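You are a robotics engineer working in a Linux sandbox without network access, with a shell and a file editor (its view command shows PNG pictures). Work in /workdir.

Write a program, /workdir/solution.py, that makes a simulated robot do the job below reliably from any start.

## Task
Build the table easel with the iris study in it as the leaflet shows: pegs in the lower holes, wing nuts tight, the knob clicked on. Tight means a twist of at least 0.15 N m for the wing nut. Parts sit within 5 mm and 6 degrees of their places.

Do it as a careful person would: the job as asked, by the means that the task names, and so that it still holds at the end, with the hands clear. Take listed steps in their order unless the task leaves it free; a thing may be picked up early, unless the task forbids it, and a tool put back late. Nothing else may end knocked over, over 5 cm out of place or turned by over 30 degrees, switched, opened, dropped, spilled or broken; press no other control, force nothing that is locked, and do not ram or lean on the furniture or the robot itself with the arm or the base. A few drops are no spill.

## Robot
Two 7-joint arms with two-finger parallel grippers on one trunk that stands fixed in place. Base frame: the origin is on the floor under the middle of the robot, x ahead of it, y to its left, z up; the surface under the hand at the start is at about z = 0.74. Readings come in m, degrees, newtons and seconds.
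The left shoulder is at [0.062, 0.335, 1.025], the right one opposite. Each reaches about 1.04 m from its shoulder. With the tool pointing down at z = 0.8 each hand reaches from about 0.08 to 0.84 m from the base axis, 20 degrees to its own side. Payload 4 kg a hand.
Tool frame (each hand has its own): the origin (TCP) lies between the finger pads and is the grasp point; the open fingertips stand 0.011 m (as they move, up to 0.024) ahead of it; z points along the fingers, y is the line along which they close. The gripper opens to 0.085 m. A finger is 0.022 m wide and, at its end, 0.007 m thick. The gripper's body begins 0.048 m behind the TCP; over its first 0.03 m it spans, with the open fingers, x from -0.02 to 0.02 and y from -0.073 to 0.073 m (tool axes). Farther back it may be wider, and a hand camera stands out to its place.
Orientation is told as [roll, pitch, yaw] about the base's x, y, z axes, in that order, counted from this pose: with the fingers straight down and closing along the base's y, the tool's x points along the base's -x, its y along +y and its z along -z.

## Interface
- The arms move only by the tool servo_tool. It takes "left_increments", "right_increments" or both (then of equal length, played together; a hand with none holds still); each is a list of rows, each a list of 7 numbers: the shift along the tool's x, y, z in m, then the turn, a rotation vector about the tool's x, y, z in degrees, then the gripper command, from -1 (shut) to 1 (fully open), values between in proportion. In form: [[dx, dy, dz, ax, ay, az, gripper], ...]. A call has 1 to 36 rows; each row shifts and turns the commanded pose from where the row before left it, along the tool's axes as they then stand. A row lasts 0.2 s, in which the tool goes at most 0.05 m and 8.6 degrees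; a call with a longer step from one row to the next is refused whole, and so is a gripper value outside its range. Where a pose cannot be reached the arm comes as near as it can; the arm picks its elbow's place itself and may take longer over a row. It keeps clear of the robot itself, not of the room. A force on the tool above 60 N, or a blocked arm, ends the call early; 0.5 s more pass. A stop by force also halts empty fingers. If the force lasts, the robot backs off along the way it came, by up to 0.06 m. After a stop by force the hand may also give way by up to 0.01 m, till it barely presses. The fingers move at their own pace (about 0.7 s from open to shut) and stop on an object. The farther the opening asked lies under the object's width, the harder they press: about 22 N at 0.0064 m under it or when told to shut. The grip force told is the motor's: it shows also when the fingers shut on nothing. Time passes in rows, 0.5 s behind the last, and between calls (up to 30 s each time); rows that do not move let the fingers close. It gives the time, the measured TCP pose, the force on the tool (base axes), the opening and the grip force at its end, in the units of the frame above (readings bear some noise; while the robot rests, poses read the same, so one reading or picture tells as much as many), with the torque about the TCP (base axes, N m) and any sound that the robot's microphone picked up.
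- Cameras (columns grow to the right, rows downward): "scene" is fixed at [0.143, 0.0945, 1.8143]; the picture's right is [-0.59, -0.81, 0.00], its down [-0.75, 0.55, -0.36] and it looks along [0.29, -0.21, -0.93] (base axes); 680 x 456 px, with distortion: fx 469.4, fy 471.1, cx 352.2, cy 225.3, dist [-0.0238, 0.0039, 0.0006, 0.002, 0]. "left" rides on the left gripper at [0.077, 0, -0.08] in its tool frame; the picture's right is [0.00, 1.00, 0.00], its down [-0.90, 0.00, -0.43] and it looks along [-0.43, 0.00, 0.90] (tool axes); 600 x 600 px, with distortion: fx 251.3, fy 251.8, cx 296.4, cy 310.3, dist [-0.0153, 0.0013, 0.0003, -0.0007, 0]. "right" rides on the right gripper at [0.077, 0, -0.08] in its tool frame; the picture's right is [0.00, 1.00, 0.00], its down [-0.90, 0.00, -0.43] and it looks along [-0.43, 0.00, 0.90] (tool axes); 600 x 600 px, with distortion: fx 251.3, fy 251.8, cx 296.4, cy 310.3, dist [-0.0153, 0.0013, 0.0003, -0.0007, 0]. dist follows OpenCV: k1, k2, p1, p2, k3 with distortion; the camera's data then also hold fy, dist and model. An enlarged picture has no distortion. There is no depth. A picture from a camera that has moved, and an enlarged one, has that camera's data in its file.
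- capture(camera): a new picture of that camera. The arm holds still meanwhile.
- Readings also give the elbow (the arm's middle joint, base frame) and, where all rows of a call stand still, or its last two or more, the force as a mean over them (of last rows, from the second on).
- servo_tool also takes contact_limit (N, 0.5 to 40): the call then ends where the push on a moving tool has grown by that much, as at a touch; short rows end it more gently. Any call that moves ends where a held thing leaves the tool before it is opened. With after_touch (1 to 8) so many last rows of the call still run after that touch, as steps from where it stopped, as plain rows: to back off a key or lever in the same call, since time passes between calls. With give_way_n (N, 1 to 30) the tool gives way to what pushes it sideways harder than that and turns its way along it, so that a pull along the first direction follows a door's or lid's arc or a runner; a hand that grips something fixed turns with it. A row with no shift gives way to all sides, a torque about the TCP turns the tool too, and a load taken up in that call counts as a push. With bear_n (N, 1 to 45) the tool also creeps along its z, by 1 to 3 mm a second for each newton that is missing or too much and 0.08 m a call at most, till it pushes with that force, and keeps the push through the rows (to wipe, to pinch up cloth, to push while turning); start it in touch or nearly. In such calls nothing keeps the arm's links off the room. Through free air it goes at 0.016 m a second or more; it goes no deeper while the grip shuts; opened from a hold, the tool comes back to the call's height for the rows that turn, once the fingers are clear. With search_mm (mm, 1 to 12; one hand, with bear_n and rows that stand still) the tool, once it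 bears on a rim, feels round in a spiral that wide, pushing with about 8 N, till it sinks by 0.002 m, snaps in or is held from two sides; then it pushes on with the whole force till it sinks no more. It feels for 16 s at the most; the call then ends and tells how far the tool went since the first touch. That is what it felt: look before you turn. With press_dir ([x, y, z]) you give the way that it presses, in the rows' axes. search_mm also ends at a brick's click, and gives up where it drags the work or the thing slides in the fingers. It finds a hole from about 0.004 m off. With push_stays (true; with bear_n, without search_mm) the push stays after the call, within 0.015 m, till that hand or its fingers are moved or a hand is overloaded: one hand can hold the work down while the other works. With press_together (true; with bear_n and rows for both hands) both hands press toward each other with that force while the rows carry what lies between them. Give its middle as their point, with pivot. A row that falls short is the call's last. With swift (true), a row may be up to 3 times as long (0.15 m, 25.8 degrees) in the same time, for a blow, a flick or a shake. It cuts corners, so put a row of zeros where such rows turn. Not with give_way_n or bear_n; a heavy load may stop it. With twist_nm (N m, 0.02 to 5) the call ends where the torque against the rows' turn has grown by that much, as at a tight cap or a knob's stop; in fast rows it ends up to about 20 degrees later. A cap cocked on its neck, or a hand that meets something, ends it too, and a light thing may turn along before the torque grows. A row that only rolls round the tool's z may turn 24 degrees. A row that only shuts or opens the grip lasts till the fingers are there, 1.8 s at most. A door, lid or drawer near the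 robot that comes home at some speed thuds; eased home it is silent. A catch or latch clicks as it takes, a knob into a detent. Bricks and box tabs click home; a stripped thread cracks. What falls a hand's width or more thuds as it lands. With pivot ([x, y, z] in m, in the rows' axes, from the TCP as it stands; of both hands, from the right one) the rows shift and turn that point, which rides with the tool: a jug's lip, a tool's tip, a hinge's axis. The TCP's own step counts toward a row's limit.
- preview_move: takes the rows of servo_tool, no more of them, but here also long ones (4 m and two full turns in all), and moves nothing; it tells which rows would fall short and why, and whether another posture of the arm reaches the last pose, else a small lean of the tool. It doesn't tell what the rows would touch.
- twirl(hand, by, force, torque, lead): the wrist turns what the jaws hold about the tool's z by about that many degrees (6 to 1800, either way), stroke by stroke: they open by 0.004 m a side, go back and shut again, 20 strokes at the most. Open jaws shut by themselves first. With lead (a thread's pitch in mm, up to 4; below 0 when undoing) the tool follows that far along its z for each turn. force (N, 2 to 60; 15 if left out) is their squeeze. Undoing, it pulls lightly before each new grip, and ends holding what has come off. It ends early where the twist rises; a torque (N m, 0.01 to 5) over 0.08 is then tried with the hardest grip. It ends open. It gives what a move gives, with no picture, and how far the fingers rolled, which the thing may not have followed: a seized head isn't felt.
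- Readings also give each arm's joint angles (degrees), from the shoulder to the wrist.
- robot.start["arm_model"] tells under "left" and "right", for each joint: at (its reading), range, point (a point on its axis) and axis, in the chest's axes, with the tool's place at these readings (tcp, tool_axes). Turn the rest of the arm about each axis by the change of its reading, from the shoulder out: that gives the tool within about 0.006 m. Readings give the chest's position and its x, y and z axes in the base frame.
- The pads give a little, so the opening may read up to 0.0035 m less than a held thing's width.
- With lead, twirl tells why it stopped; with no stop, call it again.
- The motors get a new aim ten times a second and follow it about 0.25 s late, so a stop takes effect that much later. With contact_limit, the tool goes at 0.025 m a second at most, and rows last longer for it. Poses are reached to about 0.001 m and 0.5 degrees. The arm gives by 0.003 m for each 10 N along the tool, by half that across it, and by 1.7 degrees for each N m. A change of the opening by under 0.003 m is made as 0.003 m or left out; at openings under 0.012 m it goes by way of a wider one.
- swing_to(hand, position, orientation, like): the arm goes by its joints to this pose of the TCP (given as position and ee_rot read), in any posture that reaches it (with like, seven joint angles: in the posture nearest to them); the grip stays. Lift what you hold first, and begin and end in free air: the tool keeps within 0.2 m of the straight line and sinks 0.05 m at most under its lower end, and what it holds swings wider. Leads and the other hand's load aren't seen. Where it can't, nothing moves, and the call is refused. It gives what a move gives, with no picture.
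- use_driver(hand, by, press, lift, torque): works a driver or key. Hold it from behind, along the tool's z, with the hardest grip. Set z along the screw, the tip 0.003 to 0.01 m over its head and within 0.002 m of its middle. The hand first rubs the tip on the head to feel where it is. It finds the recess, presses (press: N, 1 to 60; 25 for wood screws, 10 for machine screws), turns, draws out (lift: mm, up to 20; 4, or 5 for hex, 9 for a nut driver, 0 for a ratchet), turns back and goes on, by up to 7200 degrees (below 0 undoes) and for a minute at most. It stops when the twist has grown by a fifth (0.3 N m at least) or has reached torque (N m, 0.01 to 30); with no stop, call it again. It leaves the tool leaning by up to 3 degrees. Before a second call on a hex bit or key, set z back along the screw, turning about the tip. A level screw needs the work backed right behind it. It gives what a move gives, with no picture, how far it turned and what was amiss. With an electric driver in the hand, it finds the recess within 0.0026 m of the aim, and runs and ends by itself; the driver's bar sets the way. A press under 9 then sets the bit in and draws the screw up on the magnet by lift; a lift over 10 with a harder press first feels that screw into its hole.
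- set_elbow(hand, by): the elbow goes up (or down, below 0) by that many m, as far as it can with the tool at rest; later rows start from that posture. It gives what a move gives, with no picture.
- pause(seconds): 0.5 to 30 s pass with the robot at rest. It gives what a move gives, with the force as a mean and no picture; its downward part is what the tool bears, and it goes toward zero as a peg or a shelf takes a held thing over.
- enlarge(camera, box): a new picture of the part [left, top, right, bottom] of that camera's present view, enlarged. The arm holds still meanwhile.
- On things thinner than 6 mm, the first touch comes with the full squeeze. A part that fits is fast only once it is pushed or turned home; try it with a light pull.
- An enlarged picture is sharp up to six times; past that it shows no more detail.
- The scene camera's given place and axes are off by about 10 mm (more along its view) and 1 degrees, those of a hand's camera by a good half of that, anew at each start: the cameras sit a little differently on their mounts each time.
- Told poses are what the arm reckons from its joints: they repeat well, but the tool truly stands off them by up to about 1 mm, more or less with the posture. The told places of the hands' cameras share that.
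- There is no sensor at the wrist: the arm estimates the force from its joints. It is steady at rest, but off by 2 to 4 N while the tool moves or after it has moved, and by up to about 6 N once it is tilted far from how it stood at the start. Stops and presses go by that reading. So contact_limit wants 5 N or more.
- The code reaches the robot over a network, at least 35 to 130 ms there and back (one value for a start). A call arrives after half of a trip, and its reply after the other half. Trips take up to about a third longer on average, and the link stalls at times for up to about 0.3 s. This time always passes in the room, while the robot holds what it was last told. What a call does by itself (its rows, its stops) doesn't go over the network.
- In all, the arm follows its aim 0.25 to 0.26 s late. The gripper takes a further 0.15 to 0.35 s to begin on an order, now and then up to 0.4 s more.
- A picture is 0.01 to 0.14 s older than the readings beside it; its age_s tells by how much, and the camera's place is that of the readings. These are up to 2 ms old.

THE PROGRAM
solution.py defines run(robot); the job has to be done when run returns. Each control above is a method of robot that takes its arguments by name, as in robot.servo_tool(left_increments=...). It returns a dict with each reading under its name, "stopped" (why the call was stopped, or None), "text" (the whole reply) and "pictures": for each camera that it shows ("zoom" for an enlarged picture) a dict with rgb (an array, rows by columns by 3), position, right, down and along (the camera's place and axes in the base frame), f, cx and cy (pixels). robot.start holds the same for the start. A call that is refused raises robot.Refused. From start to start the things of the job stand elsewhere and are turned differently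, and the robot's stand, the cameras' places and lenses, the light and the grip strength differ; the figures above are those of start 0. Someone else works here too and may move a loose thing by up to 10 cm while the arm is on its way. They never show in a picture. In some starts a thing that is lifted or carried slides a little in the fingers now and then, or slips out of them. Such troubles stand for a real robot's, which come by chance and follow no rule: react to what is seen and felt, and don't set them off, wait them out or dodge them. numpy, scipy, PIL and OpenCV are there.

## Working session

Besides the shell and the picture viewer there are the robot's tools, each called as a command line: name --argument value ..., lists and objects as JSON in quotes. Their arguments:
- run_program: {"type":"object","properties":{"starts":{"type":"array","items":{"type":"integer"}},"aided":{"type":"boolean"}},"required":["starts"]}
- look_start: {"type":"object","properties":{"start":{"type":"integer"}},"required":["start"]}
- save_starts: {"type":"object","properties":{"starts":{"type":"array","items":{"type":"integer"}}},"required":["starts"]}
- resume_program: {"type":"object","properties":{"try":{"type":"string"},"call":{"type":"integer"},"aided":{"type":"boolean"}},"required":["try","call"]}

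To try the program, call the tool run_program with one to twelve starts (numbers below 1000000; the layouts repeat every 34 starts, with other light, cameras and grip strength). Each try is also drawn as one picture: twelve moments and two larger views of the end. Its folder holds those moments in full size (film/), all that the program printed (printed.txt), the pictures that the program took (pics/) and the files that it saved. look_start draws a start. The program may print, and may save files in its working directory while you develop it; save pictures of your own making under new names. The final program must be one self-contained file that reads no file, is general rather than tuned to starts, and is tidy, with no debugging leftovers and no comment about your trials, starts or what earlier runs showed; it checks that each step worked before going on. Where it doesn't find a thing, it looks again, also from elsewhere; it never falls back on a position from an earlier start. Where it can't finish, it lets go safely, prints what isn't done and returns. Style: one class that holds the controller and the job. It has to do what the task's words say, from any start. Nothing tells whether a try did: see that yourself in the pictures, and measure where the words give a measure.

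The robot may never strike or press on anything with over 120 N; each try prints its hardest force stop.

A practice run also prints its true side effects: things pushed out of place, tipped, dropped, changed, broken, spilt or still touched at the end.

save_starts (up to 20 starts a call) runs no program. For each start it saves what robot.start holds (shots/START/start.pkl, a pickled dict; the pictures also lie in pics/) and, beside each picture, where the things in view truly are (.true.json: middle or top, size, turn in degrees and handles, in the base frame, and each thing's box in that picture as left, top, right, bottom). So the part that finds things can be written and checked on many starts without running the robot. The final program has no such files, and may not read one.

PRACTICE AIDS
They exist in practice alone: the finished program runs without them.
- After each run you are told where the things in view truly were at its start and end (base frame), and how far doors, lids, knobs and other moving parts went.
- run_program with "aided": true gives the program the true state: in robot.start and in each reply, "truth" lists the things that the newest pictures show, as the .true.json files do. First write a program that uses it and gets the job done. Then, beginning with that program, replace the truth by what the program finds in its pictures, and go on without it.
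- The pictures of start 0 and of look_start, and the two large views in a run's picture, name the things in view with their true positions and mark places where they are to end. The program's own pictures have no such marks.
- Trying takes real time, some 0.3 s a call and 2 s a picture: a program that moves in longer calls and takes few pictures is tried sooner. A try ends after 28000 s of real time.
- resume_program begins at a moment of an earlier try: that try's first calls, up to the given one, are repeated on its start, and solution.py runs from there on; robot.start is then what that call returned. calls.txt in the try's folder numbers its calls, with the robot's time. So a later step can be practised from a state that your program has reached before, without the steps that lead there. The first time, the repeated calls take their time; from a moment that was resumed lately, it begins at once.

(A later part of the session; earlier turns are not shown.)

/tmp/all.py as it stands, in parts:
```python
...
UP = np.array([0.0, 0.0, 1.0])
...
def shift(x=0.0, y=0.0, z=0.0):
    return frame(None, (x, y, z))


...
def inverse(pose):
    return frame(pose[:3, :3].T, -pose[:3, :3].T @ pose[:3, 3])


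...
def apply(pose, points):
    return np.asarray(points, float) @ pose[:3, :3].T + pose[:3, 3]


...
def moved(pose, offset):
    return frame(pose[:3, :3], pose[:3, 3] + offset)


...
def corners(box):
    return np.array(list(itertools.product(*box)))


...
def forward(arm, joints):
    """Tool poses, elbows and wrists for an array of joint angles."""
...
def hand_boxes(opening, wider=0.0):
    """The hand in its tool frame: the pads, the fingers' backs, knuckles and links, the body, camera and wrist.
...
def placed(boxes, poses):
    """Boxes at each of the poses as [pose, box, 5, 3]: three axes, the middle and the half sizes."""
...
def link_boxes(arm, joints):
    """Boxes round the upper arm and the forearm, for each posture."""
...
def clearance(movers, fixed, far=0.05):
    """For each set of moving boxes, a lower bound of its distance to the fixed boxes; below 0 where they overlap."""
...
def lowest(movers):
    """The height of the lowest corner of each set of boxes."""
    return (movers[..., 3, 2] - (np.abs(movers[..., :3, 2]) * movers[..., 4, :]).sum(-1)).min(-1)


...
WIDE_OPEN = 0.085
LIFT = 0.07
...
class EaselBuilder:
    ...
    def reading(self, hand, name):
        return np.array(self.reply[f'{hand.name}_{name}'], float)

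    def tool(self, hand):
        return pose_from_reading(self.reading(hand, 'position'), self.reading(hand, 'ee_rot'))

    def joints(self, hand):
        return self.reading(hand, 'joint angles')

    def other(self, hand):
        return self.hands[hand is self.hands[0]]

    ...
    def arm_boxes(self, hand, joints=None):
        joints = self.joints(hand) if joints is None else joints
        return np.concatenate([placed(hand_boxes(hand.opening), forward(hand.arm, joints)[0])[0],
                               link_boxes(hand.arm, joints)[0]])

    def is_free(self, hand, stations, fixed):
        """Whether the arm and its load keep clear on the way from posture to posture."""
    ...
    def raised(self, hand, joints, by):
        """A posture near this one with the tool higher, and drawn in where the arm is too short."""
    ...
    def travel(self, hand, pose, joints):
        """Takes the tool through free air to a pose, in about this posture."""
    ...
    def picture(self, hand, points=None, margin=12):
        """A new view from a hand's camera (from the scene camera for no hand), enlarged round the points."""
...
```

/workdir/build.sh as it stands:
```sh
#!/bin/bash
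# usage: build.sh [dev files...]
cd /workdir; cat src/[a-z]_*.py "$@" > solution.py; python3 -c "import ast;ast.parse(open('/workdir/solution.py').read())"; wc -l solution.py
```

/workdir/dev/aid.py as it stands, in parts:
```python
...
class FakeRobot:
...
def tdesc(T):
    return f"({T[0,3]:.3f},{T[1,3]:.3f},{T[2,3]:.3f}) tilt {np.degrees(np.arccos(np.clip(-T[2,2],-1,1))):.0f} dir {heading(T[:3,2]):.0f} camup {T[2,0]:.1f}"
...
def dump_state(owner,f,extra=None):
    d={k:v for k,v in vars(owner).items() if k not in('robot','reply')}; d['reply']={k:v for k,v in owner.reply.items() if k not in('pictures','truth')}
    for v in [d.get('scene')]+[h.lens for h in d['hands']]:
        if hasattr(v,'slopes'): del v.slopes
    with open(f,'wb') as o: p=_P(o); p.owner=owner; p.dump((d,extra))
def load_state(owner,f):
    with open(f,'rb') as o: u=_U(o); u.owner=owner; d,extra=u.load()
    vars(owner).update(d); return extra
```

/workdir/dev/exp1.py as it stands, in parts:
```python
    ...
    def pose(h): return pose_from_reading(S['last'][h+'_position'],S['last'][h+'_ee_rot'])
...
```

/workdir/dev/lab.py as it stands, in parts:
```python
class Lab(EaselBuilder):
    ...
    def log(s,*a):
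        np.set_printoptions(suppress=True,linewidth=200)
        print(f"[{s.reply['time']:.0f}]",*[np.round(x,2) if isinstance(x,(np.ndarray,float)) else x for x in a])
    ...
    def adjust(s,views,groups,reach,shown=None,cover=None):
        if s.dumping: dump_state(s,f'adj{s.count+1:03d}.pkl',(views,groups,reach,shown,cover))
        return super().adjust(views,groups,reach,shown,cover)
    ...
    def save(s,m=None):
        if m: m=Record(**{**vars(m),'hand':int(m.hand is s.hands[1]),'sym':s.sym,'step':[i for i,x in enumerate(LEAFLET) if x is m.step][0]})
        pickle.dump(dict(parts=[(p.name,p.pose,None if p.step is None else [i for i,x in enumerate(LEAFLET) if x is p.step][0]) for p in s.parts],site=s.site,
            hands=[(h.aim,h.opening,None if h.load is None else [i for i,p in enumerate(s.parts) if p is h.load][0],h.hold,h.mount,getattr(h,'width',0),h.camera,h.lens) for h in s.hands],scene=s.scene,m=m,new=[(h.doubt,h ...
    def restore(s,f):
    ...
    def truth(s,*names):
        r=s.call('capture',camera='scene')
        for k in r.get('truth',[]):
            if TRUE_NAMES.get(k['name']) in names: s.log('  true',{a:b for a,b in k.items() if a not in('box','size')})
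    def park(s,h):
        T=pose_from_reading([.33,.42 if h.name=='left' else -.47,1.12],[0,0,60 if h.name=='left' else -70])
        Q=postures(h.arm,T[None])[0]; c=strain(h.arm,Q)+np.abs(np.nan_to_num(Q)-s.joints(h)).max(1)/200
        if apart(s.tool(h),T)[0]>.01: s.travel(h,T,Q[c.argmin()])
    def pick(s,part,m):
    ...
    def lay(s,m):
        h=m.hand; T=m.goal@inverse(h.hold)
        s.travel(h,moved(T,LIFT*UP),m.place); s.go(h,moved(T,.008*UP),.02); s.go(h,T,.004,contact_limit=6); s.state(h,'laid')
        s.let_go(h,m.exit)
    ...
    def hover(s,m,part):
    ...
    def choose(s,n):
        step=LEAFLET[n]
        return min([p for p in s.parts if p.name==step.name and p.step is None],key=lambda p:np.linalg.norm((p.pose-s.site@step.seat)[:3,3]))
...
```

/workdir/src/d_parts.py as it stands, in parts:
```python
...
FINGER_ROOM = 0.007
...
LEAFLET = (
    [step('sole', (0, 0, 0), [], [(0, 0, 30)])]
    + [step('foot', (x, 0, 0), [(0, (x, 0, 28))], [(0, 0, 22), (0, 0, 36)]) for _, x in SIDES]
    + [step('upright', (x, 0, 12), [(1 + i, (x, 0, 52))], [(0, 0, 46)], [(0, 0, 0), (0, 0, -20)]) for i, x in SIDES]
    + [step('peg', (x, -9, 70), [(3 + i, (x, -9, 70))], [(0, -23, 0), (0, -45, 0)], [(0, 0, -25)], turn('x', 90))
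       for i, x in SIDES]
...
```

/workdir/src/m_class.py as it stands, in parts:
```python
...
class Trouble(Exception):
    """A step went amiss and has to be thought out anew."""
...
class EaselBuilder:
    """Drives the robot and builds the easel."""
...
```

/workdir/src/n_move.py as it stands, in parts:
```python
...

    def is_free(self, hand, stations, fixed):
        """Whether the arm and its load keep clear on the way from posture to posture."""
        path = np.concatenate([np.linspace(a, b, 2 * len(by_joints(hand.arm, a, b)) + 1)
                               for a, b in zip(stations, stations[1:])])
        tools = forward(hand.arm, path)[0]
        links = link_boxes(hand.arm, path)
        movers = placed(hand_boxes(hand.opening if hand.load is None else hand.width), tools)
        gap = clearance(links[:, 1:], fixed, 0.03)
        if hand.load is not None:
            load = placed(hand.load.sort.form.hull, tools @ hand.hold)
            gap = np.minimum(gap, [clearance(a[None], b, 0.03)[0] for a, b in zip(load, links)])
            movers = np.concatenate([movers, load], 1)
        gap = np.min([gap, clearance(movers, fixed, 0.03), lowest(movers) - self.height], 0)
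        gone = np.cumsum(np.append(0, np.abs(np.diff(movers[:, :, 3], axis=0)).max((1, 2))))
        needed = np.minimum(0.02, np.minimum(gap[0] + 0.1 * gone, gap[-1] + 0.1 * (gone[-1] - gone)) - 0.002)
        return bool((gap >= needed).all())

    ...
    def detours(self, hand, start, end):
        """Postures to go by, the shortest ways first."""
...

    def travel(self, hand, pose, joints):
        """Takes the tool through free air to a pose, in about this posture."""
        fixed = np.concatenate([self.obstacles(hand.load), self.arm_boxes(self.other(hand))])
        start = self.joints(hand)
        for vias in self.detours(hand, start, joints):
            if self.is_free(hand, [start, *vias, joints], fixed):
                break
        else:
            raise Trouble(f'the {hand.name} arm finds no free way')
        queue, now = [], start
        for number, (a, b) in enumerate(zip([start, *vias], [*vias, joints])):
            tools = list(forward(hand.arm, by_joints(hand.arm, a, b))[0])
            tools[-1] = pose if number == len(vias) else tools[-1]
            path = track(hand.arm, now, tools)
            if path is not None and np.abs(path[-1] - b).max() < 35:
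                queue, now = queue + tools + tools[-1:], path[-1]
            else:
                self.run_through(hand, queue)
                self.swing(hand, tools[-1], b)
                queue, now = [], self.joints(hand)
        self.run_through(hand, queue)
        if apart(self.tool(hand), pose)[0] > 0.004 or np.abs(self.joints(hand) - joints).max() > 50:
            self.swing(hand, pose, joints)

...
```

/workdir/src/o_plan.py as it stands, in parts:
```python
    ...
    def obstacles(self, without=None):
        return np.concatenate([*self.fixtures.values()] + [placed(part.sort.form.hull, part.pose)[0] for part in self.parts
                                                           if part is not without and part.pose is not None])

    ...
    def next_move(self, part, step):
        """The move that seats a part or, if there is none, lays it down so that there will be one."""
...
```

```bash
cd /workdir && cat dev/aid.py dev/lab.py dev/t1.py dev/load.py
```

```text
# ---- dev aids
import json,pickle,time,os
TRUE_NAMES={'weighted easel sole':'sole','easel foot':'foot','easel upright':'upright','ledge peg':'peg','picture ledge':'ledge','top rail':'rail','easel mast':'mast','iris study':'study','picture clamp':'clamp','brush trough':'trough','wing nut':'nut','mast knob':'knob'}
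def true_things(s):
    t={}
    for c in ('scene','left','right'):
        for k in json.load(open(f'/workdir/shots/{s}/pics/000_{c}.true.json'))['things']:
            t[(k['name'],tuple(k['centre']))]=k
    return list(t.values())
def true_pose(k):
    n=TRUE_NAMES[k['name']]; R=turn('z',k['yaw'])
    if k['tilt']>45: R=R@(turn('y',-90) if n=='mast' else turn('x',-90 if n=='upright' else 90))
    T=R.copy(); T[:3,3]=np.array(k['centre'])-R[:3,:3]@KINDS[n].form.middle
    T[2,3]+=.74+.006*(n=='study')-apply(T,corners(KINDS[n].form.bounds))[:,2].min()
    return n,T
def true_parts(s):
    return [Record(name=n,sort=KINDS[n],pose=T,step=None) for n,T in map(true_pose,true_things(s))]
class FakeRobot:
    class Refused(Exception): pass
    def __init__(s,n): s.start=pickle.load(open(f'/workdir/shots/{n}/start.pkl','rb'))
def tdesc(T):
    return f"({T[0,3]:.3f},{T[1,3]:.3f},{T[2,3]:.3f}) tilt {np.degrees(np.arccos(np.clip(-T[2,2],-1,1))):.0f} dir {heading(T[:3,2]):.0f} camup {T[2,0]:.1f}"
def draw_fit(view,items,result=None,label=''):
    im=view.image[:,:,::-1].copy()
    for form,T,oth in items:
        s=edge_samples(view,form,T,oth,gap=5)
        if not len(s.uv): continue
        off,st=edge_matches(view,s,2); ok=((np.abs(off)<1.5)&(st>0)).any(1)
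        for u,k in zip(s.uv,ok): cv2.circle(im,tuple(np.round(u*16).astype(int)),14,(0,255,0) if k else (255,0,255),-1,cv2.LINE_AA,4)
    cv2.putText(im,label,(4,im.shape[0]-6),0,.5,(0,255,255),1)
    return im
class _P(pickle.Pickler):
    def persistent_id(s,o):
        if type(o) is Record:
            for k,v in KINDS.items():
                if o is v: return ('kind',k)
                if o is v.form: return ('form',k)
            for i,v in enumerate(LEAFLET):
                if o is v: return ('step',i)
        if o is s.owner: return ('self',0)
class _U(pickle.Unpickler):
    def persistent_load(s,p): return {'kind':lambda k:KINDS[k],'form':lambda k:KINDS[k].form,'step':lambda i:LEAFLET[i],'self':lambda _:s.owner}[p[0]](p[1])
def dump_state(owner,f,extra=None):
    d={k:v for k,v in vars(owner).items() if k not in('robot','reply')}; d['reply']={k:v for k,v in owner.reply.items() if k not in('pictures','truth')}
    for v in [d.get('scene')]+[h.lens for h in d['hands']]:
        if hasattr(v,'slopes'): del v.slopes
    with open(f,'wb') as o: p=_P(o); p.owner=owner; p.dump((d,extra))
def load_state(owner,f):
    with open(f,'rb') as o: u=_U(o); u.owner=owner; d,extra=u.load()
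    vars(owner).update(d); return extra

class Lab(EaselBuilder):
    count=0; calls=0
    def __init__(s,robot,n=0):
        if 'arm_model' not in robot.start or 'scene' not in robot.start.get('pictures',{}):
            super().__init__(FakeRobot(n)); s.robot=robot; s.reply=robot.start
            print('resumed keys',[k for k in robot.start if not k.startswith(('left','right'))])
        else: super().__init__(robot)
    def call(s,control,**a):
        s.calls+=1; return super().call(control,**a)
    def log(s,*a):
        np.set_printoptions(suppress=True,linewidth=200)
        print(f"[{s.reply['time']:.0f}]",*[np.round(x,2) if isinstance(x,(np.ndarray,float)) else x for x in a])
    def sketch(s,views,sights,others,result):
        for v in views:
            s.count+=1
            cv2.imwrite(f'fit{s.count:03d}.png',draw_fit(v,[(f,T,others(p,v)) for p,vv,_,f,T in sights if vv is v],label=f't={s.reply["time"]:.0f} n={result.count} {result.share:.2f}'))
    def adjust(s,views,groups,reach,shown=None,cover=None):
        if s.dumping: dump_state(s,f'adj{s.count+1:03d}.pkl',(views,groups,reach,shown,cover))
        return super().adjust(views,groups,reach,shown,cover)
    dumping=True
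    def setup0(s):
        s.parts=true_parts(0)
        s.table=Record(pose=shift(.235,.235,.74),depth=.7)
        s.fixtures['leaflet']=placed(block((720,900),(-540,-70),(740,1040))[None],np.eye(4))[0]
        s.fixtures['wall']=placed(block((935,1200),3000,(0,2000))[None],np.eye(4))[0]
        st=[p for p in s.parts if p.name=='study'][0]
        s.fixtures['stand']=placed(block(72,52,(-6,13))[None],st.pose)[0]
        s.site=s.parts[0].pose.copy(); s.parts[0].step=LEAFLET[0]; s.built[0]=s.parts[0]
    def save(s,m=None):
        if m: m=Record(**{**vars(m),'hand':int(m.hand is s.hands[1]),'sym':s.sym,'step':[i for i,x in enumerate(LEAFLET) if x is m.step][0]})
        pickle.dump(dict(parts=[(p.name,p.pose,None if p.step is None else [i for i,x in enumerate(LEAFLET) if x is p.step][0]) for p in s.parts],site=s.site,
            hands=[(h.aim,h.opening,None if h.load is None else [i for i,p in enumerate(s.parts) if p is h.load][0],h.hold,h.mount,getattr(h,'width',0),h.camera,h.lens) for h in s.hands],scene=s.scene,m=m,new=[(h.doubt,h.pictures) for h in s.hands],fixtures=s.fixtures,table=s.table),open(f'state{s.calls}.pkl','wb')); s.log('saved',s.calls)
    def restore(s,f):
        import glob; d=pickle.load(open(glob.glob(f'/workdir/runs/{f[0]:03d}_*/state{f[1]}.pkl')[0],'rb')); s.calls=f[1]
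        s.parts=[Record(name=n,sort=KINDS[n],pose=T,step=None if i is None else LEAFLET[i]) for n,T,i in d['parts']]
        s.built={i:p for p,(_,_,i) in zip(s.parts,d['parts']) if i is not None}
        s.site,s.fixtures,s.table,s.m=d['site'],d['fixtures'],d['table'],d['m']
        if s.m: s.m.hand=s.hands[s.m.hand]; s.sym=s.m.sym; s.m.step=LEAFLET[s.m.step]
        for h,x in zip(s.hands,d['hands']):
            h.aim,h.opening,i,h.hold,h.mount,h.width,h.camera,h.lens=x; h.load=None if i is None else s.parts[i]
            if 'new' in d: h.doubt,h.pictures=d['new'][h is s.hands[1]]
            else: h.mount=inverse(h.camera)@h.mount@h.camera
    def state(s,h,tag=''):
        r=s.reply; extra=r['text'].split('\n')
        s.log(tag,'pos',s.tool(h)[:3,3]*1e3,'F',s.reading(h,'force'),'T',s.reading(h,'wrist_torque'),'open',float(s.reading(h,'opening'))*1e3,float(s.reading(h,'gripper_force')),[l.replace("the commanded pose now lies on the row's line, as far along as the tool got",'').replace('the force on the tool changed by as much as was asked','touch')[:330] for l in extra if not l.startswith(('left_','right_','chest','time','left joints','right joints'))])
    def truth(s,*names):
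        r=s.call('capture',camera='scene')
        for k in r.get('truth',[]):
            if TRUE_NAMES.get(k['name']) in names: s.log('  true',{a:b for a,b in k.items() if a not in('box','size')})
    def park(s,h):
        T=pose_from_reading([.33,.42 if h.name=='left' else -.47,1.12],[0,0,60 if h.name=='left' else -70])
        Q=postures(h.arm,T[None])[0]; c=strain(h.arm,Q)+np.abs(np.nan_to_num(Q)-s.joints(h)).max(1)/200
        if apart(s.tool(h),T)[0]>.01: s.travel(h,T,Q[c.argmin()])
    def pick(s,part,m):
        h=m.hand; s.park(s.other(h)); h.opening=WIDE_OPEN
        s.travel(h,moved(part.pose@m.tool,LIFT*UP),m.pick)
        v=s.picture(h,apply(part.pose,corners(part.sort.form.bounds)),25)
        r=s.adjust([v],[([part],shift(*apply(part.pose,part.sort.form.middle)),(5,5,.3,0,0,4))],.005)
        s.log('look',part.name,r.numbers*1e3,r.count,r.share); part.pose=r.poses[id(part)]
        T=part.pose@m.tool; h.opening=min(m.width+FINGER_ROOM,WIDE_OPEN)
        s.follow(h,straight(h.aim,moved(T,.05*UP))+straight(moved(T,.05*UP),moved(T,.025*UP),.008))
        st=s.go(h,T,.005,contact_limit=8)
        s.set_jaws(h,0); s.state(h,'grip')
        h.load,h.width,h.hold=part,m.width,inverse(s.tool(h))@part.pose; h.hold[1,3]=inverse(m.tool)[1,3]
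        s.follow(h,straight(h.aim,moved(h.aim,.01*UP),.005)+straight(moved(h.aim,.01*UP),moved(h.aim,LIFT*UP),.02)); s.state(h,'lifted')
    def let_go(s,h,exit):
        part=h.load; part.pose=s.tool(h)@h.hold; h.load=None
        s.set_jaws(h,h.width+FINGER_ROOM); s.go(h,moved(h.aim,exit),.015)
    def lay(s,m):
        h=m.hand; T=m.goal@inverse(h.hold)
        s.travel(h,moved(T,LIFT*UP),m.place); s.go(h,moved(T,.008*UP),.02); s.go(h,T,.004,contact_limit=6); s.state(h,'laid')
        s.let_go(h,m.exit)
    def target(s,step):
        goals=[s.built[n].pose@inverse(LEAFLET[n].seat) for n,_ in step.mates]
        if len(goals)==1: return goals[0]
        pts=[apply(g,p) for g,(_,p) in zip(goals,step.mates)]
        T=turn('z',heading(pts[1]-pts[0])); T[:3,3]=np.mean(pts,0)-T[:3,:3]@np.mean([p for _,p in step.mates],0)
        return T
    PLAY={'foot':(.35,.35,.05,0,0,.5),'upright':(.5,.5,.1,.4,.4,1.5),'peg':(1,1,1,0,0,0),'trough':(.7,.7,.2,0,0,.4),'ledge':(1,1,.5,.7,.4,.5),'rail':(1.5,1.5,.2,.3,.2,.6),
          'nut':(1,1,.5,0,0,5),'mast':(.5,.5,.1,.3,.3,2),'study':(3,.6,.5,1,.3,.6),'clamp':(1.5,1.5,1,1,1,1.5),'knob':(1.5,1.5,1,0,0,0)}
    cover=None
    def level(s,keep=.5):
        flat=frame(turn('z',heading(s.site[:3,0]))[:3,:3],(*s.site[:2,3],s.height))
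        for n,p in s.built.items():
            rel=inverse(s.site)@p.pose; nom=LEAFLET[n].seat
            rel=min(rel@p.sort.alike,key=lambda T:apart(T,nom)[1])
            p.pose=flat@(between(nom,rel,keep) if p.name!='nut' else rel)
        s.site=flat; s.cover=None
    def measure(s,h,step,reach=.003,shake=.15):
        part=h.load; tool=s.tool(h); part.pose=tool@h.hold
        pts=np.concatenate([apply(s.site,p+corners(block(60,60,60))) for _,p in step.mates]+[apply(part.pose,corners(part.sort.form.bounds))]*(step.name not in('upright','mast','study')))
        v=s.picture(h,pts); tool=v.tool; part.pose=tool@h.hold
        groups=[([part],tool,(1.5,.4,1.5,.4,2,.4)),(list(s.built.values()),s.site,(1.5,1.5,.8,.15,.15,.6))]
        groups+=[([p],p.pose@shift(0,0,.02*(p.name in('upright','mast'))),s.PLAY[p.name]) for p in s.built.values() if p.name!='sole']
        if s.cover is not None: groups=[(a,b,np.array(c)*shake) for a,b,c in groups]
        t=time.process_time(); r=s.adjust([v],groups,reach,cover=s.cover); s.cover=r.cover
        for p in [part,*s.built.values()]: p.pose=r.poses[id(p)]
        s.site=s.built[0].pose; h.hold=inverse(tool)@part.pose
        s.log('measure',part.name,r.numbers[:12]*1e3,[(p.name[:3],r.seen[id(p)][0],round(r.seen[id(p)][1],2)) for p in [part,*s.built.values()] if r.seen[id(p)][0]],'cpu',time.process_time()-t)
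        s.log('   mates',[np.round(apply(inverse(part.pose@inverse(s.sym)@inverse(step.seat))@s.built[n].pose@inverse(LEAFLET[n].seat),p)/MM-p/MM,2).tolist() for n,p in step.mates])
    def hover(s,m,part):
        h,step=m.hand,m.step; s.sym=rigid(inverse(s.site@step.seat)@m.goal)
        T=m.goal@inverse(h.hold)
        s.travel(h,moved(T,s.site[:3,:3]@step.leads[-1]),m.place)
        if len(step.leads)>1: s.go(h,moved(T,s.site[:3,:3]@step.leads[0]),.01)
        s.level(); s.measure(h,step); a=s.at(h,step,1)
        if step.name in('rail',):
            sx=np.sign((s.tool(h)[:3,0]@s.site[:3,0]))
            for off in ((-sx*140,-60,0),(0,60,0)): s.go(h,moved(a,s.site[:3,:3]@np.array(off)*MM),.03); s.measure(h,step)
            a=s.at(h,step,1)
        s.go(h,a)
    def at(s,h,step,share,extra=0):
        return s.target(step)@shift(*(step.leads[0]*share-unit(step.leads[0])*extra))@step.seat@s.sym@inverse(h.hold)
    def left(s,h,step):
        return (inverse(s.target(step)@step.seat@s.sym)@s.tool(h)@h.hold)[:3,3]*1e3
    def seated(s,n,m):
        p=m.hand.load; s.let_go(m.hand,m.exit); p.step=LEAFLET[n]; s.built[n]=p
    def choose(s,n):
        step=LEAFLET[n]
        return min([p for p in s.parts if p.name==step.name and p.step is None],key=lambda p:np.linalg.norm((p.pose-s.site@step.seat)[:3,3]))
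    def fetch(s,n):
        p=s.choose(n)
        for i in range(3):
            m=s.next_move(p,LEAFLET[n]); s.log(p.name,m.hand.name,'seat' if m.step else 'stage',m.cost,m.width,m.tool[:3,3]*1e3,tdesc(p.pose@m.tool),'|',tdesc(m.goal@m.tool))
            s.pick(p,m)
            if m.step: break
            s.lay(m)
        s.hover(m,p); return m
    def clear(s,p,n):
        fixed=s.obstacles(p); ev=np.arange(len(grasps_of(p.sort).cost))
        later=np.concatenate([fixed]+[placed(KINDS[x.name].form.hull,s.site@x.seat)[0] for x in LEAFLET[:n]])
        m=s.staging(p,LEAFLET[n],[s.all_options(h,p.sort,p.pose,ev,fixed) for h in s.hands],fixed,later)
        s.log('clear',p.name,m.hand.name,m.cost,m.width,tdesc(p.pose@m.tool),'|',tdesc(m.goal@m.tool))
        s.pick(p,m); s.lay(m)
    def calib0(s):
        for h in s.hands:
            s.park(s.other(h)); views=[]; poses=[]
            for slants in ((0,),(0,20),(40,)):
                w=s.viewpoint([h],np.array([.48,-.08,.75]),.31,poses,slants)
                s.travel(h,w.pose,w.joints); poses.append(w.pose)
                views.append(s.picture(h,on_plane(Record(**{**vars(h.lens),'pose':w.pose@h.camera}),[[120,50],[480,410]],.74),0))
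            r=s.calibrate(views,[24,16,10,6,4,3,2]); s.log('calib',h.name,r.numbers[:6]*1e3,r.error[:6]*1e3,r.share)
    def insert(s,m,limit=6,extra=.001,tries=10,done=1.5,play=.5):
        h,step=m.hand,m.step; out=s.site[:3,:3]@unit(step.leads[0]); L=np.linalg.norm(step.leads[0])
        side=np.array([s.site[:3,0],np.cross(out,s.site[:3,0])])
        grid=np.stack(np.meshgrid(*[np.arange(-2.5,2.51,.1)]*2,indexing='ij'),-1)
        belief=(1+(grid**2).sum(2)/.5**2/3)**-2.5
        errs=[]
        for k in range(tries):
            s.measure(h,step)
            chance=ndimage.gaussian_filter(ndimage.uniform_filter(belief,int(20*play)|1),2.5)
            d=grid.reshape(-1,2)[chance.argmax()]
            seat=s.at(h,step,0); gap=(s.tool(h)-seat)[:3,3]@out; aim=moved(seat,d@side*MM)
            s.log('  off',s.left(h,step),'d',d)
            for i in range(1 if k else 2):
                s.follow(h,[moved(aim,out*(gap+.005))]*2+[moved(aim,out*(gap+.002)),moved(aim,out*(gap-.001))])
                errs.append(side@(s.tool(h)-aim)[:3,3])
            s.follow(h,[moved(aim,out*(gap+.003))]*2)
            st=s.go(h,moved(aim,-out*extra),.005,contact_limit=limit); s.state(h,'pushed')
            gap=(s.tool(h)-seat)[:3,3]@out; at=side@(s.tool(h)-seat)[:3,3]/MM; s.log('  left',at,gap*1e3,np.array(errs[-3:]).ravel()*1e3)
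            if gap*1e3<done: return True
            belief*=1-.85/(1+np.exp((np.abs(grid-at).max(2)-play)/.1))
            s.go(h,moved(h.aim,.005*out))
        return False
    def after(s,h,n):
        p=s.built[n]; v=s.picture(h)
        r=s.adjust([v],[([p],p.pose,(1,1,1,1,1,1)),(list(s.built.values()),s.site,(2,2,.4,0,0,1))],.003)
        for q in s.built.values(): q.pose=r.poses[id(q)]
        s.site=s.built[0].pose
        d=inverse(s.site@LEAFLET[n].seat)@p.pose
        s.log('after',p.name,d[:3,3]*1e3,np.degrees(rotation_vector(d[:3,:3])),r.seen[id(p)])
    def exact(s,h,T,n=3):
        for i in range(n):
            s.go(h,T,.004); e=s.tool(h)[:3,3]-T[:3,3]
            if np.linalg.norm(e[:2])<.00025: break
            h.aim=moved(h.aim,.7*e)
        s.log('exact',i,e*1e3)
    def search(s,m,mm=2,force=10,rows=3,down=-UP,**k):
        h=m.hand; t0=s.reply['time']
        st=s.follow(h,[h.aim]*rows,bear_n=force,search_mm=mm,press_dir=(h.aim[:3,:3].T@down).round(4).tolist(),**k)
        s.state(h,'search'); s.log('  left',s.left(h,m.step),'took',s.reply['time']-t0); return st
    def push(s,m,extra=.001,limit=6,pace=.004):
        h,step=m.hand,m.step
        st=s.go(h,s.at(h,step,0,extra),pace,contact_limit=limit); s.state(h,'pushed'); s.log('  left',s.left(h,step)); return st

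def run(robot):
    s=Lab(robot); s.restore((23,315)); s.dumping=False
    p=s.choose(10); m=s.next_move(p,LEAFLET[10]); h=m.hand
    s.pick(p,m)
    def see(tag):
        p.pose=s.tool(h)@h.hold
        v=s.picture(h,apply(p.pose,corners(p.sort.form.bounds)),25); p.pose=v.tool@h.hold
        r=s.adjust([v],[([p],v.tool@shift(*apply(h.hold,[0,0,.013])),(1.5,.4,1.5,3,8,3))],.002)
        h.hold=inverse(v.tool)@r.poses[id(p)]
        s.log(tag,r.numbers*1e3,r.share,float(s.reading(h,'opening'))*1e3)
    see('lifted')
    for i in range(3):
        s.call('pause',seconds=4); see('pause')
    for i in range(4):
        st=s.go(h,moved(h.aim,np.array([.0,.15*(-1)**i,0]))); see(f'moved {st}')
    for i in range(4):
        st=s.go(h,h.aim@turn('z',60*(-1)**i)); see(f'turned {st}')
import sys,pickle,time,glob,json
sys.path.insert(0,'/workdir/dev')
_src=''.join(open(f).read() for f in sorted(glob.glob('/workdir/src/[a-z]_*.py')))
open('/tmp/all.py','w').write(_src)
exec(compile(_src,'/tmp/all.py','exec'))
exec(open('/workdir/dev/aid.py').read())
np.set_printoptions(precision=4,suppress=True,linewidth=160)
```

View /workdir/start0/pics/000_scene.png

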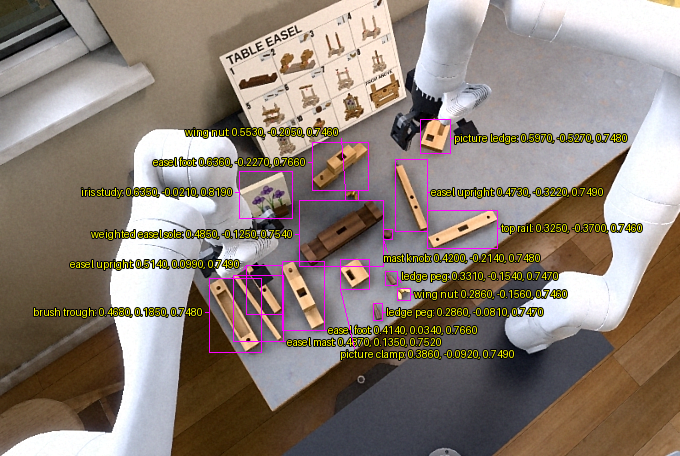

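```bash
cd /workdir && cat > dev/t1.py <<'EOF'

def run(robot):
    s=Lab(robot); s.restore((23,315)); s.dumping=False
    p=s.choose(10)
    def see(h,tag):
        p.pose=s.tool(h)@h.hold
        v=s.picture(h,apply(p.pose,corners(p.sort.form.bounds)),25); p.pose=v.tool@h.hold
        r=s.adjust([v],[([p],v.tool@shift(*apply(h.hold,[0,0,.009])),(1.5,.4,1.5,3,8,3))],.002)
        h.hold=inverse(v.tool)@r.poses[id(p)]
        s.log(tag,r.numbers*1e3,r.share,float(s.reading(h,'opening'))*1e3)
    for i in range(3):
        m=s.next_move(p,LEAFLET[10]); h=m.hand
        s.log(p.name,m.hand.name,'seat' if m.step else 'stage',m.cost,m.width,m.tool[:3,3]*1e3,tdesc(p.pose@m.tool),'|',tdesc(m.goal@m.tool))
        s.pick(p,m); see(h,'lifted')
        if m.step: break
        T=m.goal@inverse(h.hold); s.travel(h,moved(T,LIFT*UP),m.place); see(h,'turned')
        s.lay(m); s.truth('nut')
    s.hover(m,p); s.save(m)
EOF
./build.sh dev/aid.py dev/lab.py dev/t1.py
```

```text
1472 solution.py
```

resume_program --try "023_start0" --call 315 --aided true

```text
start 0: the program crashed; ended at 521 s after 17 calls; force stops 0; side effects: none; picture: runs/025_start0/film.png
truly, at the start (base frame, m): weighted easel sole middle [0.485, -0.125, 0.754], turned -90.0 degrees; easel foot middle [0.414, 0.034, 0.766], turned 82.0 degrees; easel upright middle [0.514, 0.099, 0.749], turned -90.0 degrees; ledge peg middle [0.286, -0.081, 0.747], turned -109.0 degrees; easel foot middle [0.636, -0.227, 0.766], turned -174.0 degrees; easel upright middle [0.473, -0.322, 0.749], turned -108.0 degrees; ledge peg middle [0.331, -0.154, 0.747], turned -92.0 degrees; picture ledge middle [0.597, -0.527, 0.748], turned -55.0 degrees; top rail middle [0.325, -0.37, 0.746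], turned 79.0 degrees; easel mast middle [0.487, 0.135, 0.752], turned -178.0 degrees; iris study middle [0.635, -0.021, 0.819], turned -99.0 degrees; picture clamp middle [0.386, -0.092, 0.749], turned -3.0 degrees; brush trough middle [0.468, 0.185, 0.748], turned 178.0 degrees; wing nut middle [0.553, -0.205, 0.746], turned -150.0 degrees; wing nut middle [0.286, -0.156, 0.746], turned -89.0 degrees; mast knob middle [0.42, -0.214, 0.748], turned -109.0 degrees
truly, at the end (base frame, m): weighted easel sole middle [0.486, -0.125, 0.754], turned -90.0 degrees; easel foot middle [0.481, -0.054, 0.766], turned -90.0 degrees; easel upright middle [0.486, -0.054, 0.852], turned -90.0 degrees; easel foot middle [0.482, -0.194, 0.766], turned -90.0 degrees; easel upright middle [0.487, -0.194, 0.852], turned -90.0 degrees; picture ledge middle [0.475, -0.124, 0.824], turned -90.0 degrees; top rail middle [0.487, -0.124, 0.936], turned 91.0 degrees; easel mast middle [0.487, 0.135, 0.752], turned -178.0 degrees; iris study middle [0.635, -0.021, 0.819], turned -99.0 degrees; picture clamp middle [0.34, -0.019, 0.749], turned 0.0 degrees; brush trough middle [0.42, -0.125, 0.768], turned 91.0 degrees; wing nut middle [0.699, 0.079, 0.746], turned -160.0 degrees; wing nut middle [0.479, 0.062, 0.746], turned -81.0 degrees; mast knob middle [0.559, 0.022, 0.748], turned -80.0 degrees; picture rack middle [0.635, -0.021, 0.752], turned -99.0 degrees
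resumed keys ['stopped', 'text', 'time', 'chest position', 'chest axes', 'taken', 'truth', 'pictures', 'arm_model']
[488] nut left stage 4.61 0.03 [ 0.   17.42 12.9 ] (0.282,-0.156,0.764) tilt 0 dir -162 camup 0.0 | (0.476,0.059,0.764) tilt 0 dir -170 camup 0.0
[498] look nut [-0.12 -0.4   0.12 13.78] 154 0.88
[504] grip pos [ 282.6 -156.3  764.3] F [-0.7  0.2  0.6] T [ 0.   -0.15  0.06] open 34.0 22.0 []
[505] lifted pos [ 282.5 -155.8  834.3] F [ 0.8  0.7 -1.2] T [-0.09  0.18 -0.14] open 34.0 22.7 []
[505] lifted [-0.21 -0.24 -0.74  9.93 -2.99 -8.24] 0.8 34.0
[515] turned [-0.2  -0.09  0.28 -2.22  3.73  1.6 ] 0.74 34.0
[518] laid pos [476.1  58.9 764.2] F [ 1.  -0.1  0.6] T [ 0.05 -0.01  0.07] open 34.0 21.8 []
[521]   true {'name': 'wing nut', 'centre': [0.699, 0.079, 0.746], 'yaw': -160.0, 'tilt': 90, 'foot_top_z': [0.735, 0.757]}
[521]   true {'name': 'wing nut', 'centre': [0.479, 0.062, 0.746], 'yaw': -81.0, 'tilt': 90, 'foot_top_z': [0.735, 0.757]}
[521] nut left stage 3.18 0.03 [ 0.   16.62 26.25] (0.463,0.056,0.764) tilt 55 dir 10 camup 0.8 | (0.464,0.057,0.766) tilt 35 dir 10 camup -0.6
Traceback (most recent call last):
  File "solution.py", line 1468, in run
    s.pick(p,m); see(h,'lifted')
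    ~~~~~~^^^^^
  File "solution.py", line 1326, in pick
    s.travel(h,moved(part.pose@m.tool,LIFT*UP),m.pick)
    ~~~~~~~~^^^^^^^^^^^^^^^^^^^^^^^^^^^^^^^^^^^^^^^^^^
  File "solution.py", line 872, in travel
    raise Trouble(f'the {hand.name} arm finds no free way')
<run_path>.Trouble: the left arm finds no free way
```

```bash
cd /workdir && python3 - <<'EOF'
s=open('dev/t1.py').read()
s=s.replace("def run(robot):\n    s=Lab(robot); s.restore((23,315)); s.dumping=False","def run(robot):\n    s=Lab(robot); s.restore((23,315)); s.dumping=False\n    try: body(s)\n    except Exception:\n        dump_state(s,'crash.pkl',s.last); raise\ndef body(s):")
open('dev/t1.py','w').write(s)
l=open('dev/lab.py').read()
if 'def travel' not in l:
    l=l.replace("    dumping=True\n","    dumping=True; last=None\n    def travel(s,h,pose,joints):\n        s.last=(h,pose,joints); super().travel(h,pose,joints)\n")
open('dev/lab.py','w').write(l)
EOF
./build.sh dev/aid.py dev/lab.py dev/t1.py; tail -22 runs/025_start0/calls.txt | cut -c1-250
```

```text
1478 solution.py
311 483.6 s servo_tool
312 485.6 s servo_tool
313 486.8 s servo_tool
314 488.4 s servo_tool
315 488.5 s capture
316 494.2 s swing_to
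317 498.5 s swing_to
318 498.6 s enlarge
319 500.3 s servo_tool
320 502.1 s servo_tool
321 503.5 s servo_tool
322 505.2 s servo_tool
323 505.3 s enlarge
324 513.3 s servo_tool
325 514.7 s servo_tool
326 514.8 s enlarge
327 515.9 s servo_tool
328 517.4 s servo_tool
329 518.5 s servo_tool
330 519.7 s servo_tool
331 521.3 s servo_tool
332 521.4 s capture
```

resume_program --try "023_start0" --call 315 --aided true

```text
start 0: the program crashed; ended at 522 s after 17 calls; force stops 0; side effects: none; picture: runs/026_start0/film.png
truly, at the start (base frame, m): weighted easel sole middle [0.485, -0.125, 0.754], turned -90.0 degrees; easel foot middle [0.414, 0.034, 0.766], turned 82.0 degrees; easel upright middle [0.514, 0.099, 0.749], turned -90.0 degrees; ledge peg middle [0.286, -0.081, 0.747], turned -109.0 degrees; easel foot middle [0.636, -0.227, 0.766], turned -174.0 degrees; easel upright middle [0.473, -0.322, 0.749], turned -108.0 degrees; ledge peg middle [0.331, -0.154, 0.747], turned -92.0 degrees; picture ledge middle [0.597, -0.527, 0.748], turned -55.0 degrees; top rail middle [0.325, -0.37, 0.746], turned 79.0 degrees; easel mast middle [0.487, 0.135, 0.752], turned -178.0 degrees; iris study middle [0.635, -0.021, 0.819], turned -99.0 degrees; picture clamp middle [0.386, -0.092, 0.749], turned -3.0 degrees; brush trough middle [0.468, 0.185, 0.748], turned 178.0 degrees; wing nut middle [0.553, -0.205, 0.746], turned -150.0 degrees; wing nut middle [0.286, -0.156, 0.746], turned -89.0 degrees; mast knob middle [0.42, -0.214, 0.748], turned -109.0 degrees
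truly, at the end (base frame, m): weighted easel sole middle [0.486, -0.125, 0.754], turned -90.0 degrees; easel foot middle [0.481, -0.054, 0.766], turned -90.0 degrees; easel upright middle [0.486, -0.054, 0.852], turned -90.0 degrees; easel foot middle [0.482, -0.194, 0.766], turned -90.0 degrees; easel upright middle [0.487, -0.194, 0.852], turned -90.0 degrees; picture ledge middle [0.475, -0.124, 0.824], turned -90.0 degrees; top rail middle [0.487, -0.124, 0.936], turned 91.0 degrees; easel mast middle [0.487, 0.135, 0.752], turned -178.0 degrees; iris study middle [0.635, -0.021, 0.819], turned -99.0 degrees; picture clamp middle [0.34, -0.019, 0.749], turned 0.0 degrees; brush trough middle [0.42, -0.125, 0.768], turned 91.0 degrees; wing nut middle [0.699, 0.079, 0.746], turned -160.0 degrees; wing nut middle [0.479, 0.062, 0.746], turned -81.0 degrees; mast knob middle [0.559, 0.022, 0.748], turned -80.0 degrees; picture rack middle [0.635, -0.021, 0.752], turned -99.0 degrees
resumed keys ['stopped', 'text', 'time', 'chest position', 'chest axes', 'taken', 'truth', 'pictures', 'arm_model']
[488] nut left stage 4.61 0.03 [ 0.   17.42 12.9 ] (0.282,-0.156,0.764) tilt 0 dir -162 camup 0.0 | (0.476,0.059,0.764) tilt 0 dir -170 camup 0.0
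[499] look nut [ 0.2  -0.54  0.14 11.59] 154 0.9
[503] grip pos [ 282.6 -156.5  763.9] F [-0.7  0.6  0.4] T [-0.02 -0.11  0.09] open 34.0 21.2 []
[505] lifted pos [ 283.1 -156.3  834.5] F [ 1.2  0.2 -1.6] T [ 0.04  0.19 -0.17] open 34.0 22.0 []
[505] lifted [ -0.33  -0.26  -0.19  11.3   -1.97 -19.71] 0.8 34.0
[515] turned [-0.15 -0.09  0.08 -2.35  4.29 -0.7 ] 0.73 34.0
[519] laid pos [475.6  59.3 764. ] F [ 0.1 -0.3  1.6] T [ 0.08 -0.17  0.08] open 34.0 21.9 []
[522]   true {'name': 'wing nut', 'centre': [0.699, 0.079, 0.746], 'yaw': -160.0, 'tilt': 90, 'foot_top_z': [0.735, 0.757]}
[522]   true {'name': 'wing nut', 'centre': [0.479, 0.062, 0.746], 'yaw': -81.0, 'tilt': 90, 'foot_top_z': [0.735, 0.757]}
[522] nut left stage 3.14 0.03 [ 0.   16.62 26.25] (0.463,0.057,0.764) tilt 55 dir 10 camup 0.8 | (0.464,0.057,0.766) tilt 35 dir 10 camup -0.6
Traceback (most recent call last):
  File "solution.py", line 1460, in run
    try: body(s)
         ~~~~^^^
  File "solution.py", line 1474, in body
    s.pick(p,m); see(h,'lifted')
    ~~~~~~^^^^^
  File "solution.py", line 1328, in pick
    s.travel(h,moved(part.pose@m.tool,LIFT*UP),m.pick)
    ~~~~~~~~^^^^^^^^^^^^^^^^^^^^^^^^^^^^^^^^^^^^^^^^^^
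  File "solution.py", line 1292, in travel
    s.last=(h,pose,joints); super().travel(h,pose,joints)
                            ~~~~~~~~~~~~~~^^^^^^^^^^^^^^^
  File "solution.py", line 872, in travel
    raise Trouble(f'the {hand.name} arm finds no free way')
<run_path>.Trouble: the left arm finds no free way
```

```bash
cd /workdir && cat > /tmp/d.py <<'EOF'
exec(open('/workdir/dev/load.py').read())
s=EaselBuilder(FakeRobot(0)); h,pose,j=load_state(s,'/workdir/runs/026_start0/crash.pkl')
print(h.name,s.joints(h),j,h.opening)
fixed=np.concatenate([s.obstacles(h.load), s.arm_boxes(s.other(h))])
for q in (s.joints(h),j):
    T=forward(h.arm,q[None])[0]
    mv=placed(hand_boxes(h.opening),T)
    print(tdesc(T[0]),clearance(mv,fixed,.03),lowest(mv)-s.height,clearance(link_boxes(h.arm,q)[:,1:],fixed,.03))
    for k,f in s.fixtures.items(): print(k,clearance(mv,f,.05),clearance(link_boxes(h.arm,q)[:,1:],f,.05))
    for p in s.parts: 
        c=clearance(mv,placed(p.sort.form.hull,p.pose)[0],.05)
        if c<.05: print(p.name,c)
for by in (0.06,.13,.21,.3):
    r=s.raised(h,j,by); print(by,r, s.is_free(h,[r,j],fixed), s.is_free(h,[s.joints(h),s.raised(h,s.joints(h),by)],fixed))
EOF
python3 /tmp/d.py
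```

```text
left [ 30.1  38.8  -4.4  93.2   3.8  48.3 134.9] [ 36.1014  54.3266 -40.     124.0145 -76.321  -82.82    18.1743] 0.085
(0.476,0.061,0.834) tilt 0 dir 119 camup 0.0 [0.0187] [0.0837] [0.03]
chest [0.05] [0.05]
leaflet [0.05] [0.05]
wall [0.05] [0.05]
stand [0.05] [0.05]
upright [0.0283]
peg [0.0454]
ledge [0.0302]
rail [0.0187]
(0.463,0.057,0.834) tilt 55 dir 10 camup 0.8 [0.0062] [0.0786] [0.03]
chest [0.05] [0.0493]
leaflet [0.05] [0.05]
wall [0.05] [0.05]
stand [0.05] [0.05]
foot [0.0416]
upright [0.0271]
peg [0.0277]
ledge [0.0062]
0.06 [ 33.3603  45.1774 -44.1297 123.3857 -82.687  -80.6343  26.8296] True False
0.13 [ 29.3466  35.0716 -48.8214 120.3237 -90.4567 -78.3572  38.8042] True False
0.21 [ 24.0382  25.0402 -53.5512 114.045  -99.2794 -76.8935  53.9572] False False
0.3 [  18.3664   16.5153  -57.4178  103.906  -108.2648  -77.6586   71.2997] False False
```

```bash
cd /workdir && python3 - <<'EOF'
s=open('src/n_move.py').read()
s=s.replace("def is_free(self, hand, stations, fixed):","def is_free(self, hand, stations, fixed, room=0.02):")
s=s.replace("needed = np.minimum(0.02, np.minimum(gap[0] + 0.1 * gone, gap[-1] + 0.1 * (gone[-1] - gone)) - 0.002)",
"""ends = np.minimum(gap[[0, -1]], room / 2) - 0.002
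        needed = np.minimum(room, np.minimum(ends[0] + 4 * room * gone, ends[1] + 4 * room * (gone[-1] - gone)))""")
s=s.replace("""        for vias in self.detours(hand, start, joints):
            if self.is_free(hand, [start, *vias, joints], fixed):
                break
        else:
            raise Trouble(f'the {hand.name} arm finds no free way')
""","""        ways = (vias for room in (0.02, 0.008) for vias in self.detours(hand, start, joints)
                if self.is_free(hand, [start, *vias, joints], fixed, room))
        vias = next(ways, None)
        if vias is None:
            raise Trouble(f'the {hand.name} arm finds no free way')
""")
open('src/n_move.py','w').write(s)
l=open('dev/lab.py').read()
l=l.replace("h=m.hand; s.park(s.other(h)); h.opening=WIDE_OPEN\n","h=m.hand; s.park(s.other(h)); h.opening=WIDE_OPEN\n        if clearance(placed(hand_boxes(WIDE_OPEN),moved(part.pose@m.tool,LIFT*UP)),s.obstacles(part))[0]<.02: h.opening=min(m.width+FINGER_ROOM,WIDE_OPEN)\n")
open('dev/lab.py','w').write(l)
EOF
./build.sh dev/aid.py dev/lab.py dev/t1.py
```

```text
1480 solution.py
```

resume_program --try "023_start0" --call 315 --aided true

```text
start 0: the program crashed; ended at 533 s after 25 calls; force stops 0; side effects: easel nut1 is still touched; picture: runs/027_start0/film.png
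truly, at the start (base frame, m): weighted easel sole middle [0.485, -0.125, 0.754], turned -90.0 degrees; easel foot middle [0.414, 0.034, 0.766], turned 82.0 degrees; easel upright middle [0.514, 0.099, 0.749], turned -90.0 degrees; ledge peg middle [0.286, -0.081, 0.747], turned -109.0 degrees; easel foot middle [0.636, -0.227, 0.766], turned -174.0 degrees; easel upright middle [0.473, -0.322, 0.749], turned -108.0 degrees; ledge peg middle [0.331, -0.154, 0.747], turned -92.0 degrees; picture ledge middle [0.597, -0.527, 0.748], turned -55.0 degrees; top rail middle [0.325, -0.37, 0.746], turned 79.0 degrees; easel mast middle [0.487, 0.135, 0.752], turned -178.0 degrees; iris study middle [0.635, -0.021, 0.819], turned -99.0 degrees; picture clamp middle [0.386, -0.092, 0.749], turned -3.0 degrees; brush trough middle [0.468, 0.185, 0.748], turned 178.0 degrees; wing nut middle [0.553, -0.205, 0.746], turned -150.0 degrees; wing nut middle [0.286, -0.156, 0.746], turned -89.0 degrees; mast knob middle [0.42, -0.214, 0.748], turned -109.0 degrees
truly, at the end (base frame, m): weighted easel sole middle [0.486, -0.125, 0.754], turned -90.0 degrees; easel foot middle [0.481, -0.054, 0.766], turned -90.0 degrees; easel upright middle [0.486, -0.054, 0.852], turned -90.0 degrees; easel foot middle [0.482, -0.194, 0.766], turned -90.0 degrees; easel upright middle [0.487, -0.194, 0.852], turned -90.0 degrees; picture ledge middle [0.475, -0.124, 0.824], turned -90.0 degrees; top rail middle [0.487, -0.124, 0.936], turned 91.0 degrees; easel mast middle [0.487, 0.135, 0.752], turned -178.0 degrees; iris study middle [0.635, -0.021, 0.819], turned -99.0 degrees; picture clamp middle [0.34, -0.019, 0.749], turned 0.0 degrees; brush trough middle [0.42, -0.125, 0.768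], turned 91.0 degrees; wing nut middle [0.699, 0.079, 0.746], turned -160.0 degrees; wing nut middle [0.482, 0.071, 0.817], turned -107.0 degrees; mast knob middle [0.559, 0.022, 0.748], turned -80.0 degrees; picture rack middle [0.635, -0.021, 0.752], turned -99.0 degrees
62, 0.746], 'yaw': -81.0, 'tilt': 90, 'foot_top_z': [0.735, 0.757]}
[517] nut left stage 3.36 0.03 [ 0.   16.62 26.25] (0.463,0.057,0.763) tilt 55 dir 10 camup 0.8 | (0.464,0.057,0.766) tilt 35 dir 10 camup -0.6
[526] look nut [-2.01  2.02 -0.09 20.92] 151 0.64
[532] grip pos [461.5  59.3 763.2] F [-0.2  0.7 -0.7] T [ 0.   -0.33 -0.12] open 8.4 21.3 ['stopped in row 1 (left hand): the held thing left the tool; the commanded pose is now the measured one']
[533] lifted pos [461.   59.3 833.6] F [-0.7 -0.4  0.2] T [ 0.03 -0.17 -0.11] open 8.4 20.9 []
[533] lifted [-0.07  0.   -0.04  0.08  0.84 -0.06] 0.03 8.4
Traceback (most recent call last):
  File "solution.py", line 814, in swing
    self.call('swing_to', hand=hand.name, position=pose[:3, 3].tolist(), orientation=angles_of(pose),
    ~~~~~~~~~^^^^^^^^^^^^^^^^^^^^^^^^^^^^^^^^^^^^^^^^^^^^^^^^^^^^^^^^^^^^^^^^^^^^^^^^^^^^^^^^^^^^^^^^
  File "solution.py", line 1280, in call
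    s.calls+=1; return super().call(control,**a)
                       ~~~~~~~~~~~~^^^^^^^^^^^^^
  File "solution.py", line 760, in call
    reply = getattr(self.robot, control)(**arguments)
Refused: it found no way there; nothing moved

During handling of the above exception, another exception occurred:

Traceback (most recent call last):
  File "solution.py", line 1462, in run
    try: body(s)
         ~~~~^^^
  File "solution.py", line 1478, in body
    T=m.goal@inverse(h.hold); s.travel(h,moved(T,LIFT*UP),m.place); see(h,'turned')
                              ~~~~~~~~^^^^^^^^^^^^^^^^^^^^^^^^^^^^
  File "solution.py", line 1293, in travel
    s.last=(h,pose,joints); super().travel(h,pose,joints)
                            ~~~~~~~~~~~~~~^^^^^^^^^^^^^^^
  File "solution.py", line 883, in travel
    self.swing(hand, tools[-1], b)
    ~~~~~~~~~~^^^^^^^^^^^^^^^^^^^^
  File "solution.py", line 817, in swing
    raise Trouble(f'the {hand.name} arm cannot swing there: {refusal}')
<run_path>.Trouble: the left arm cannot swing there: it found no way there; nothing moved
```

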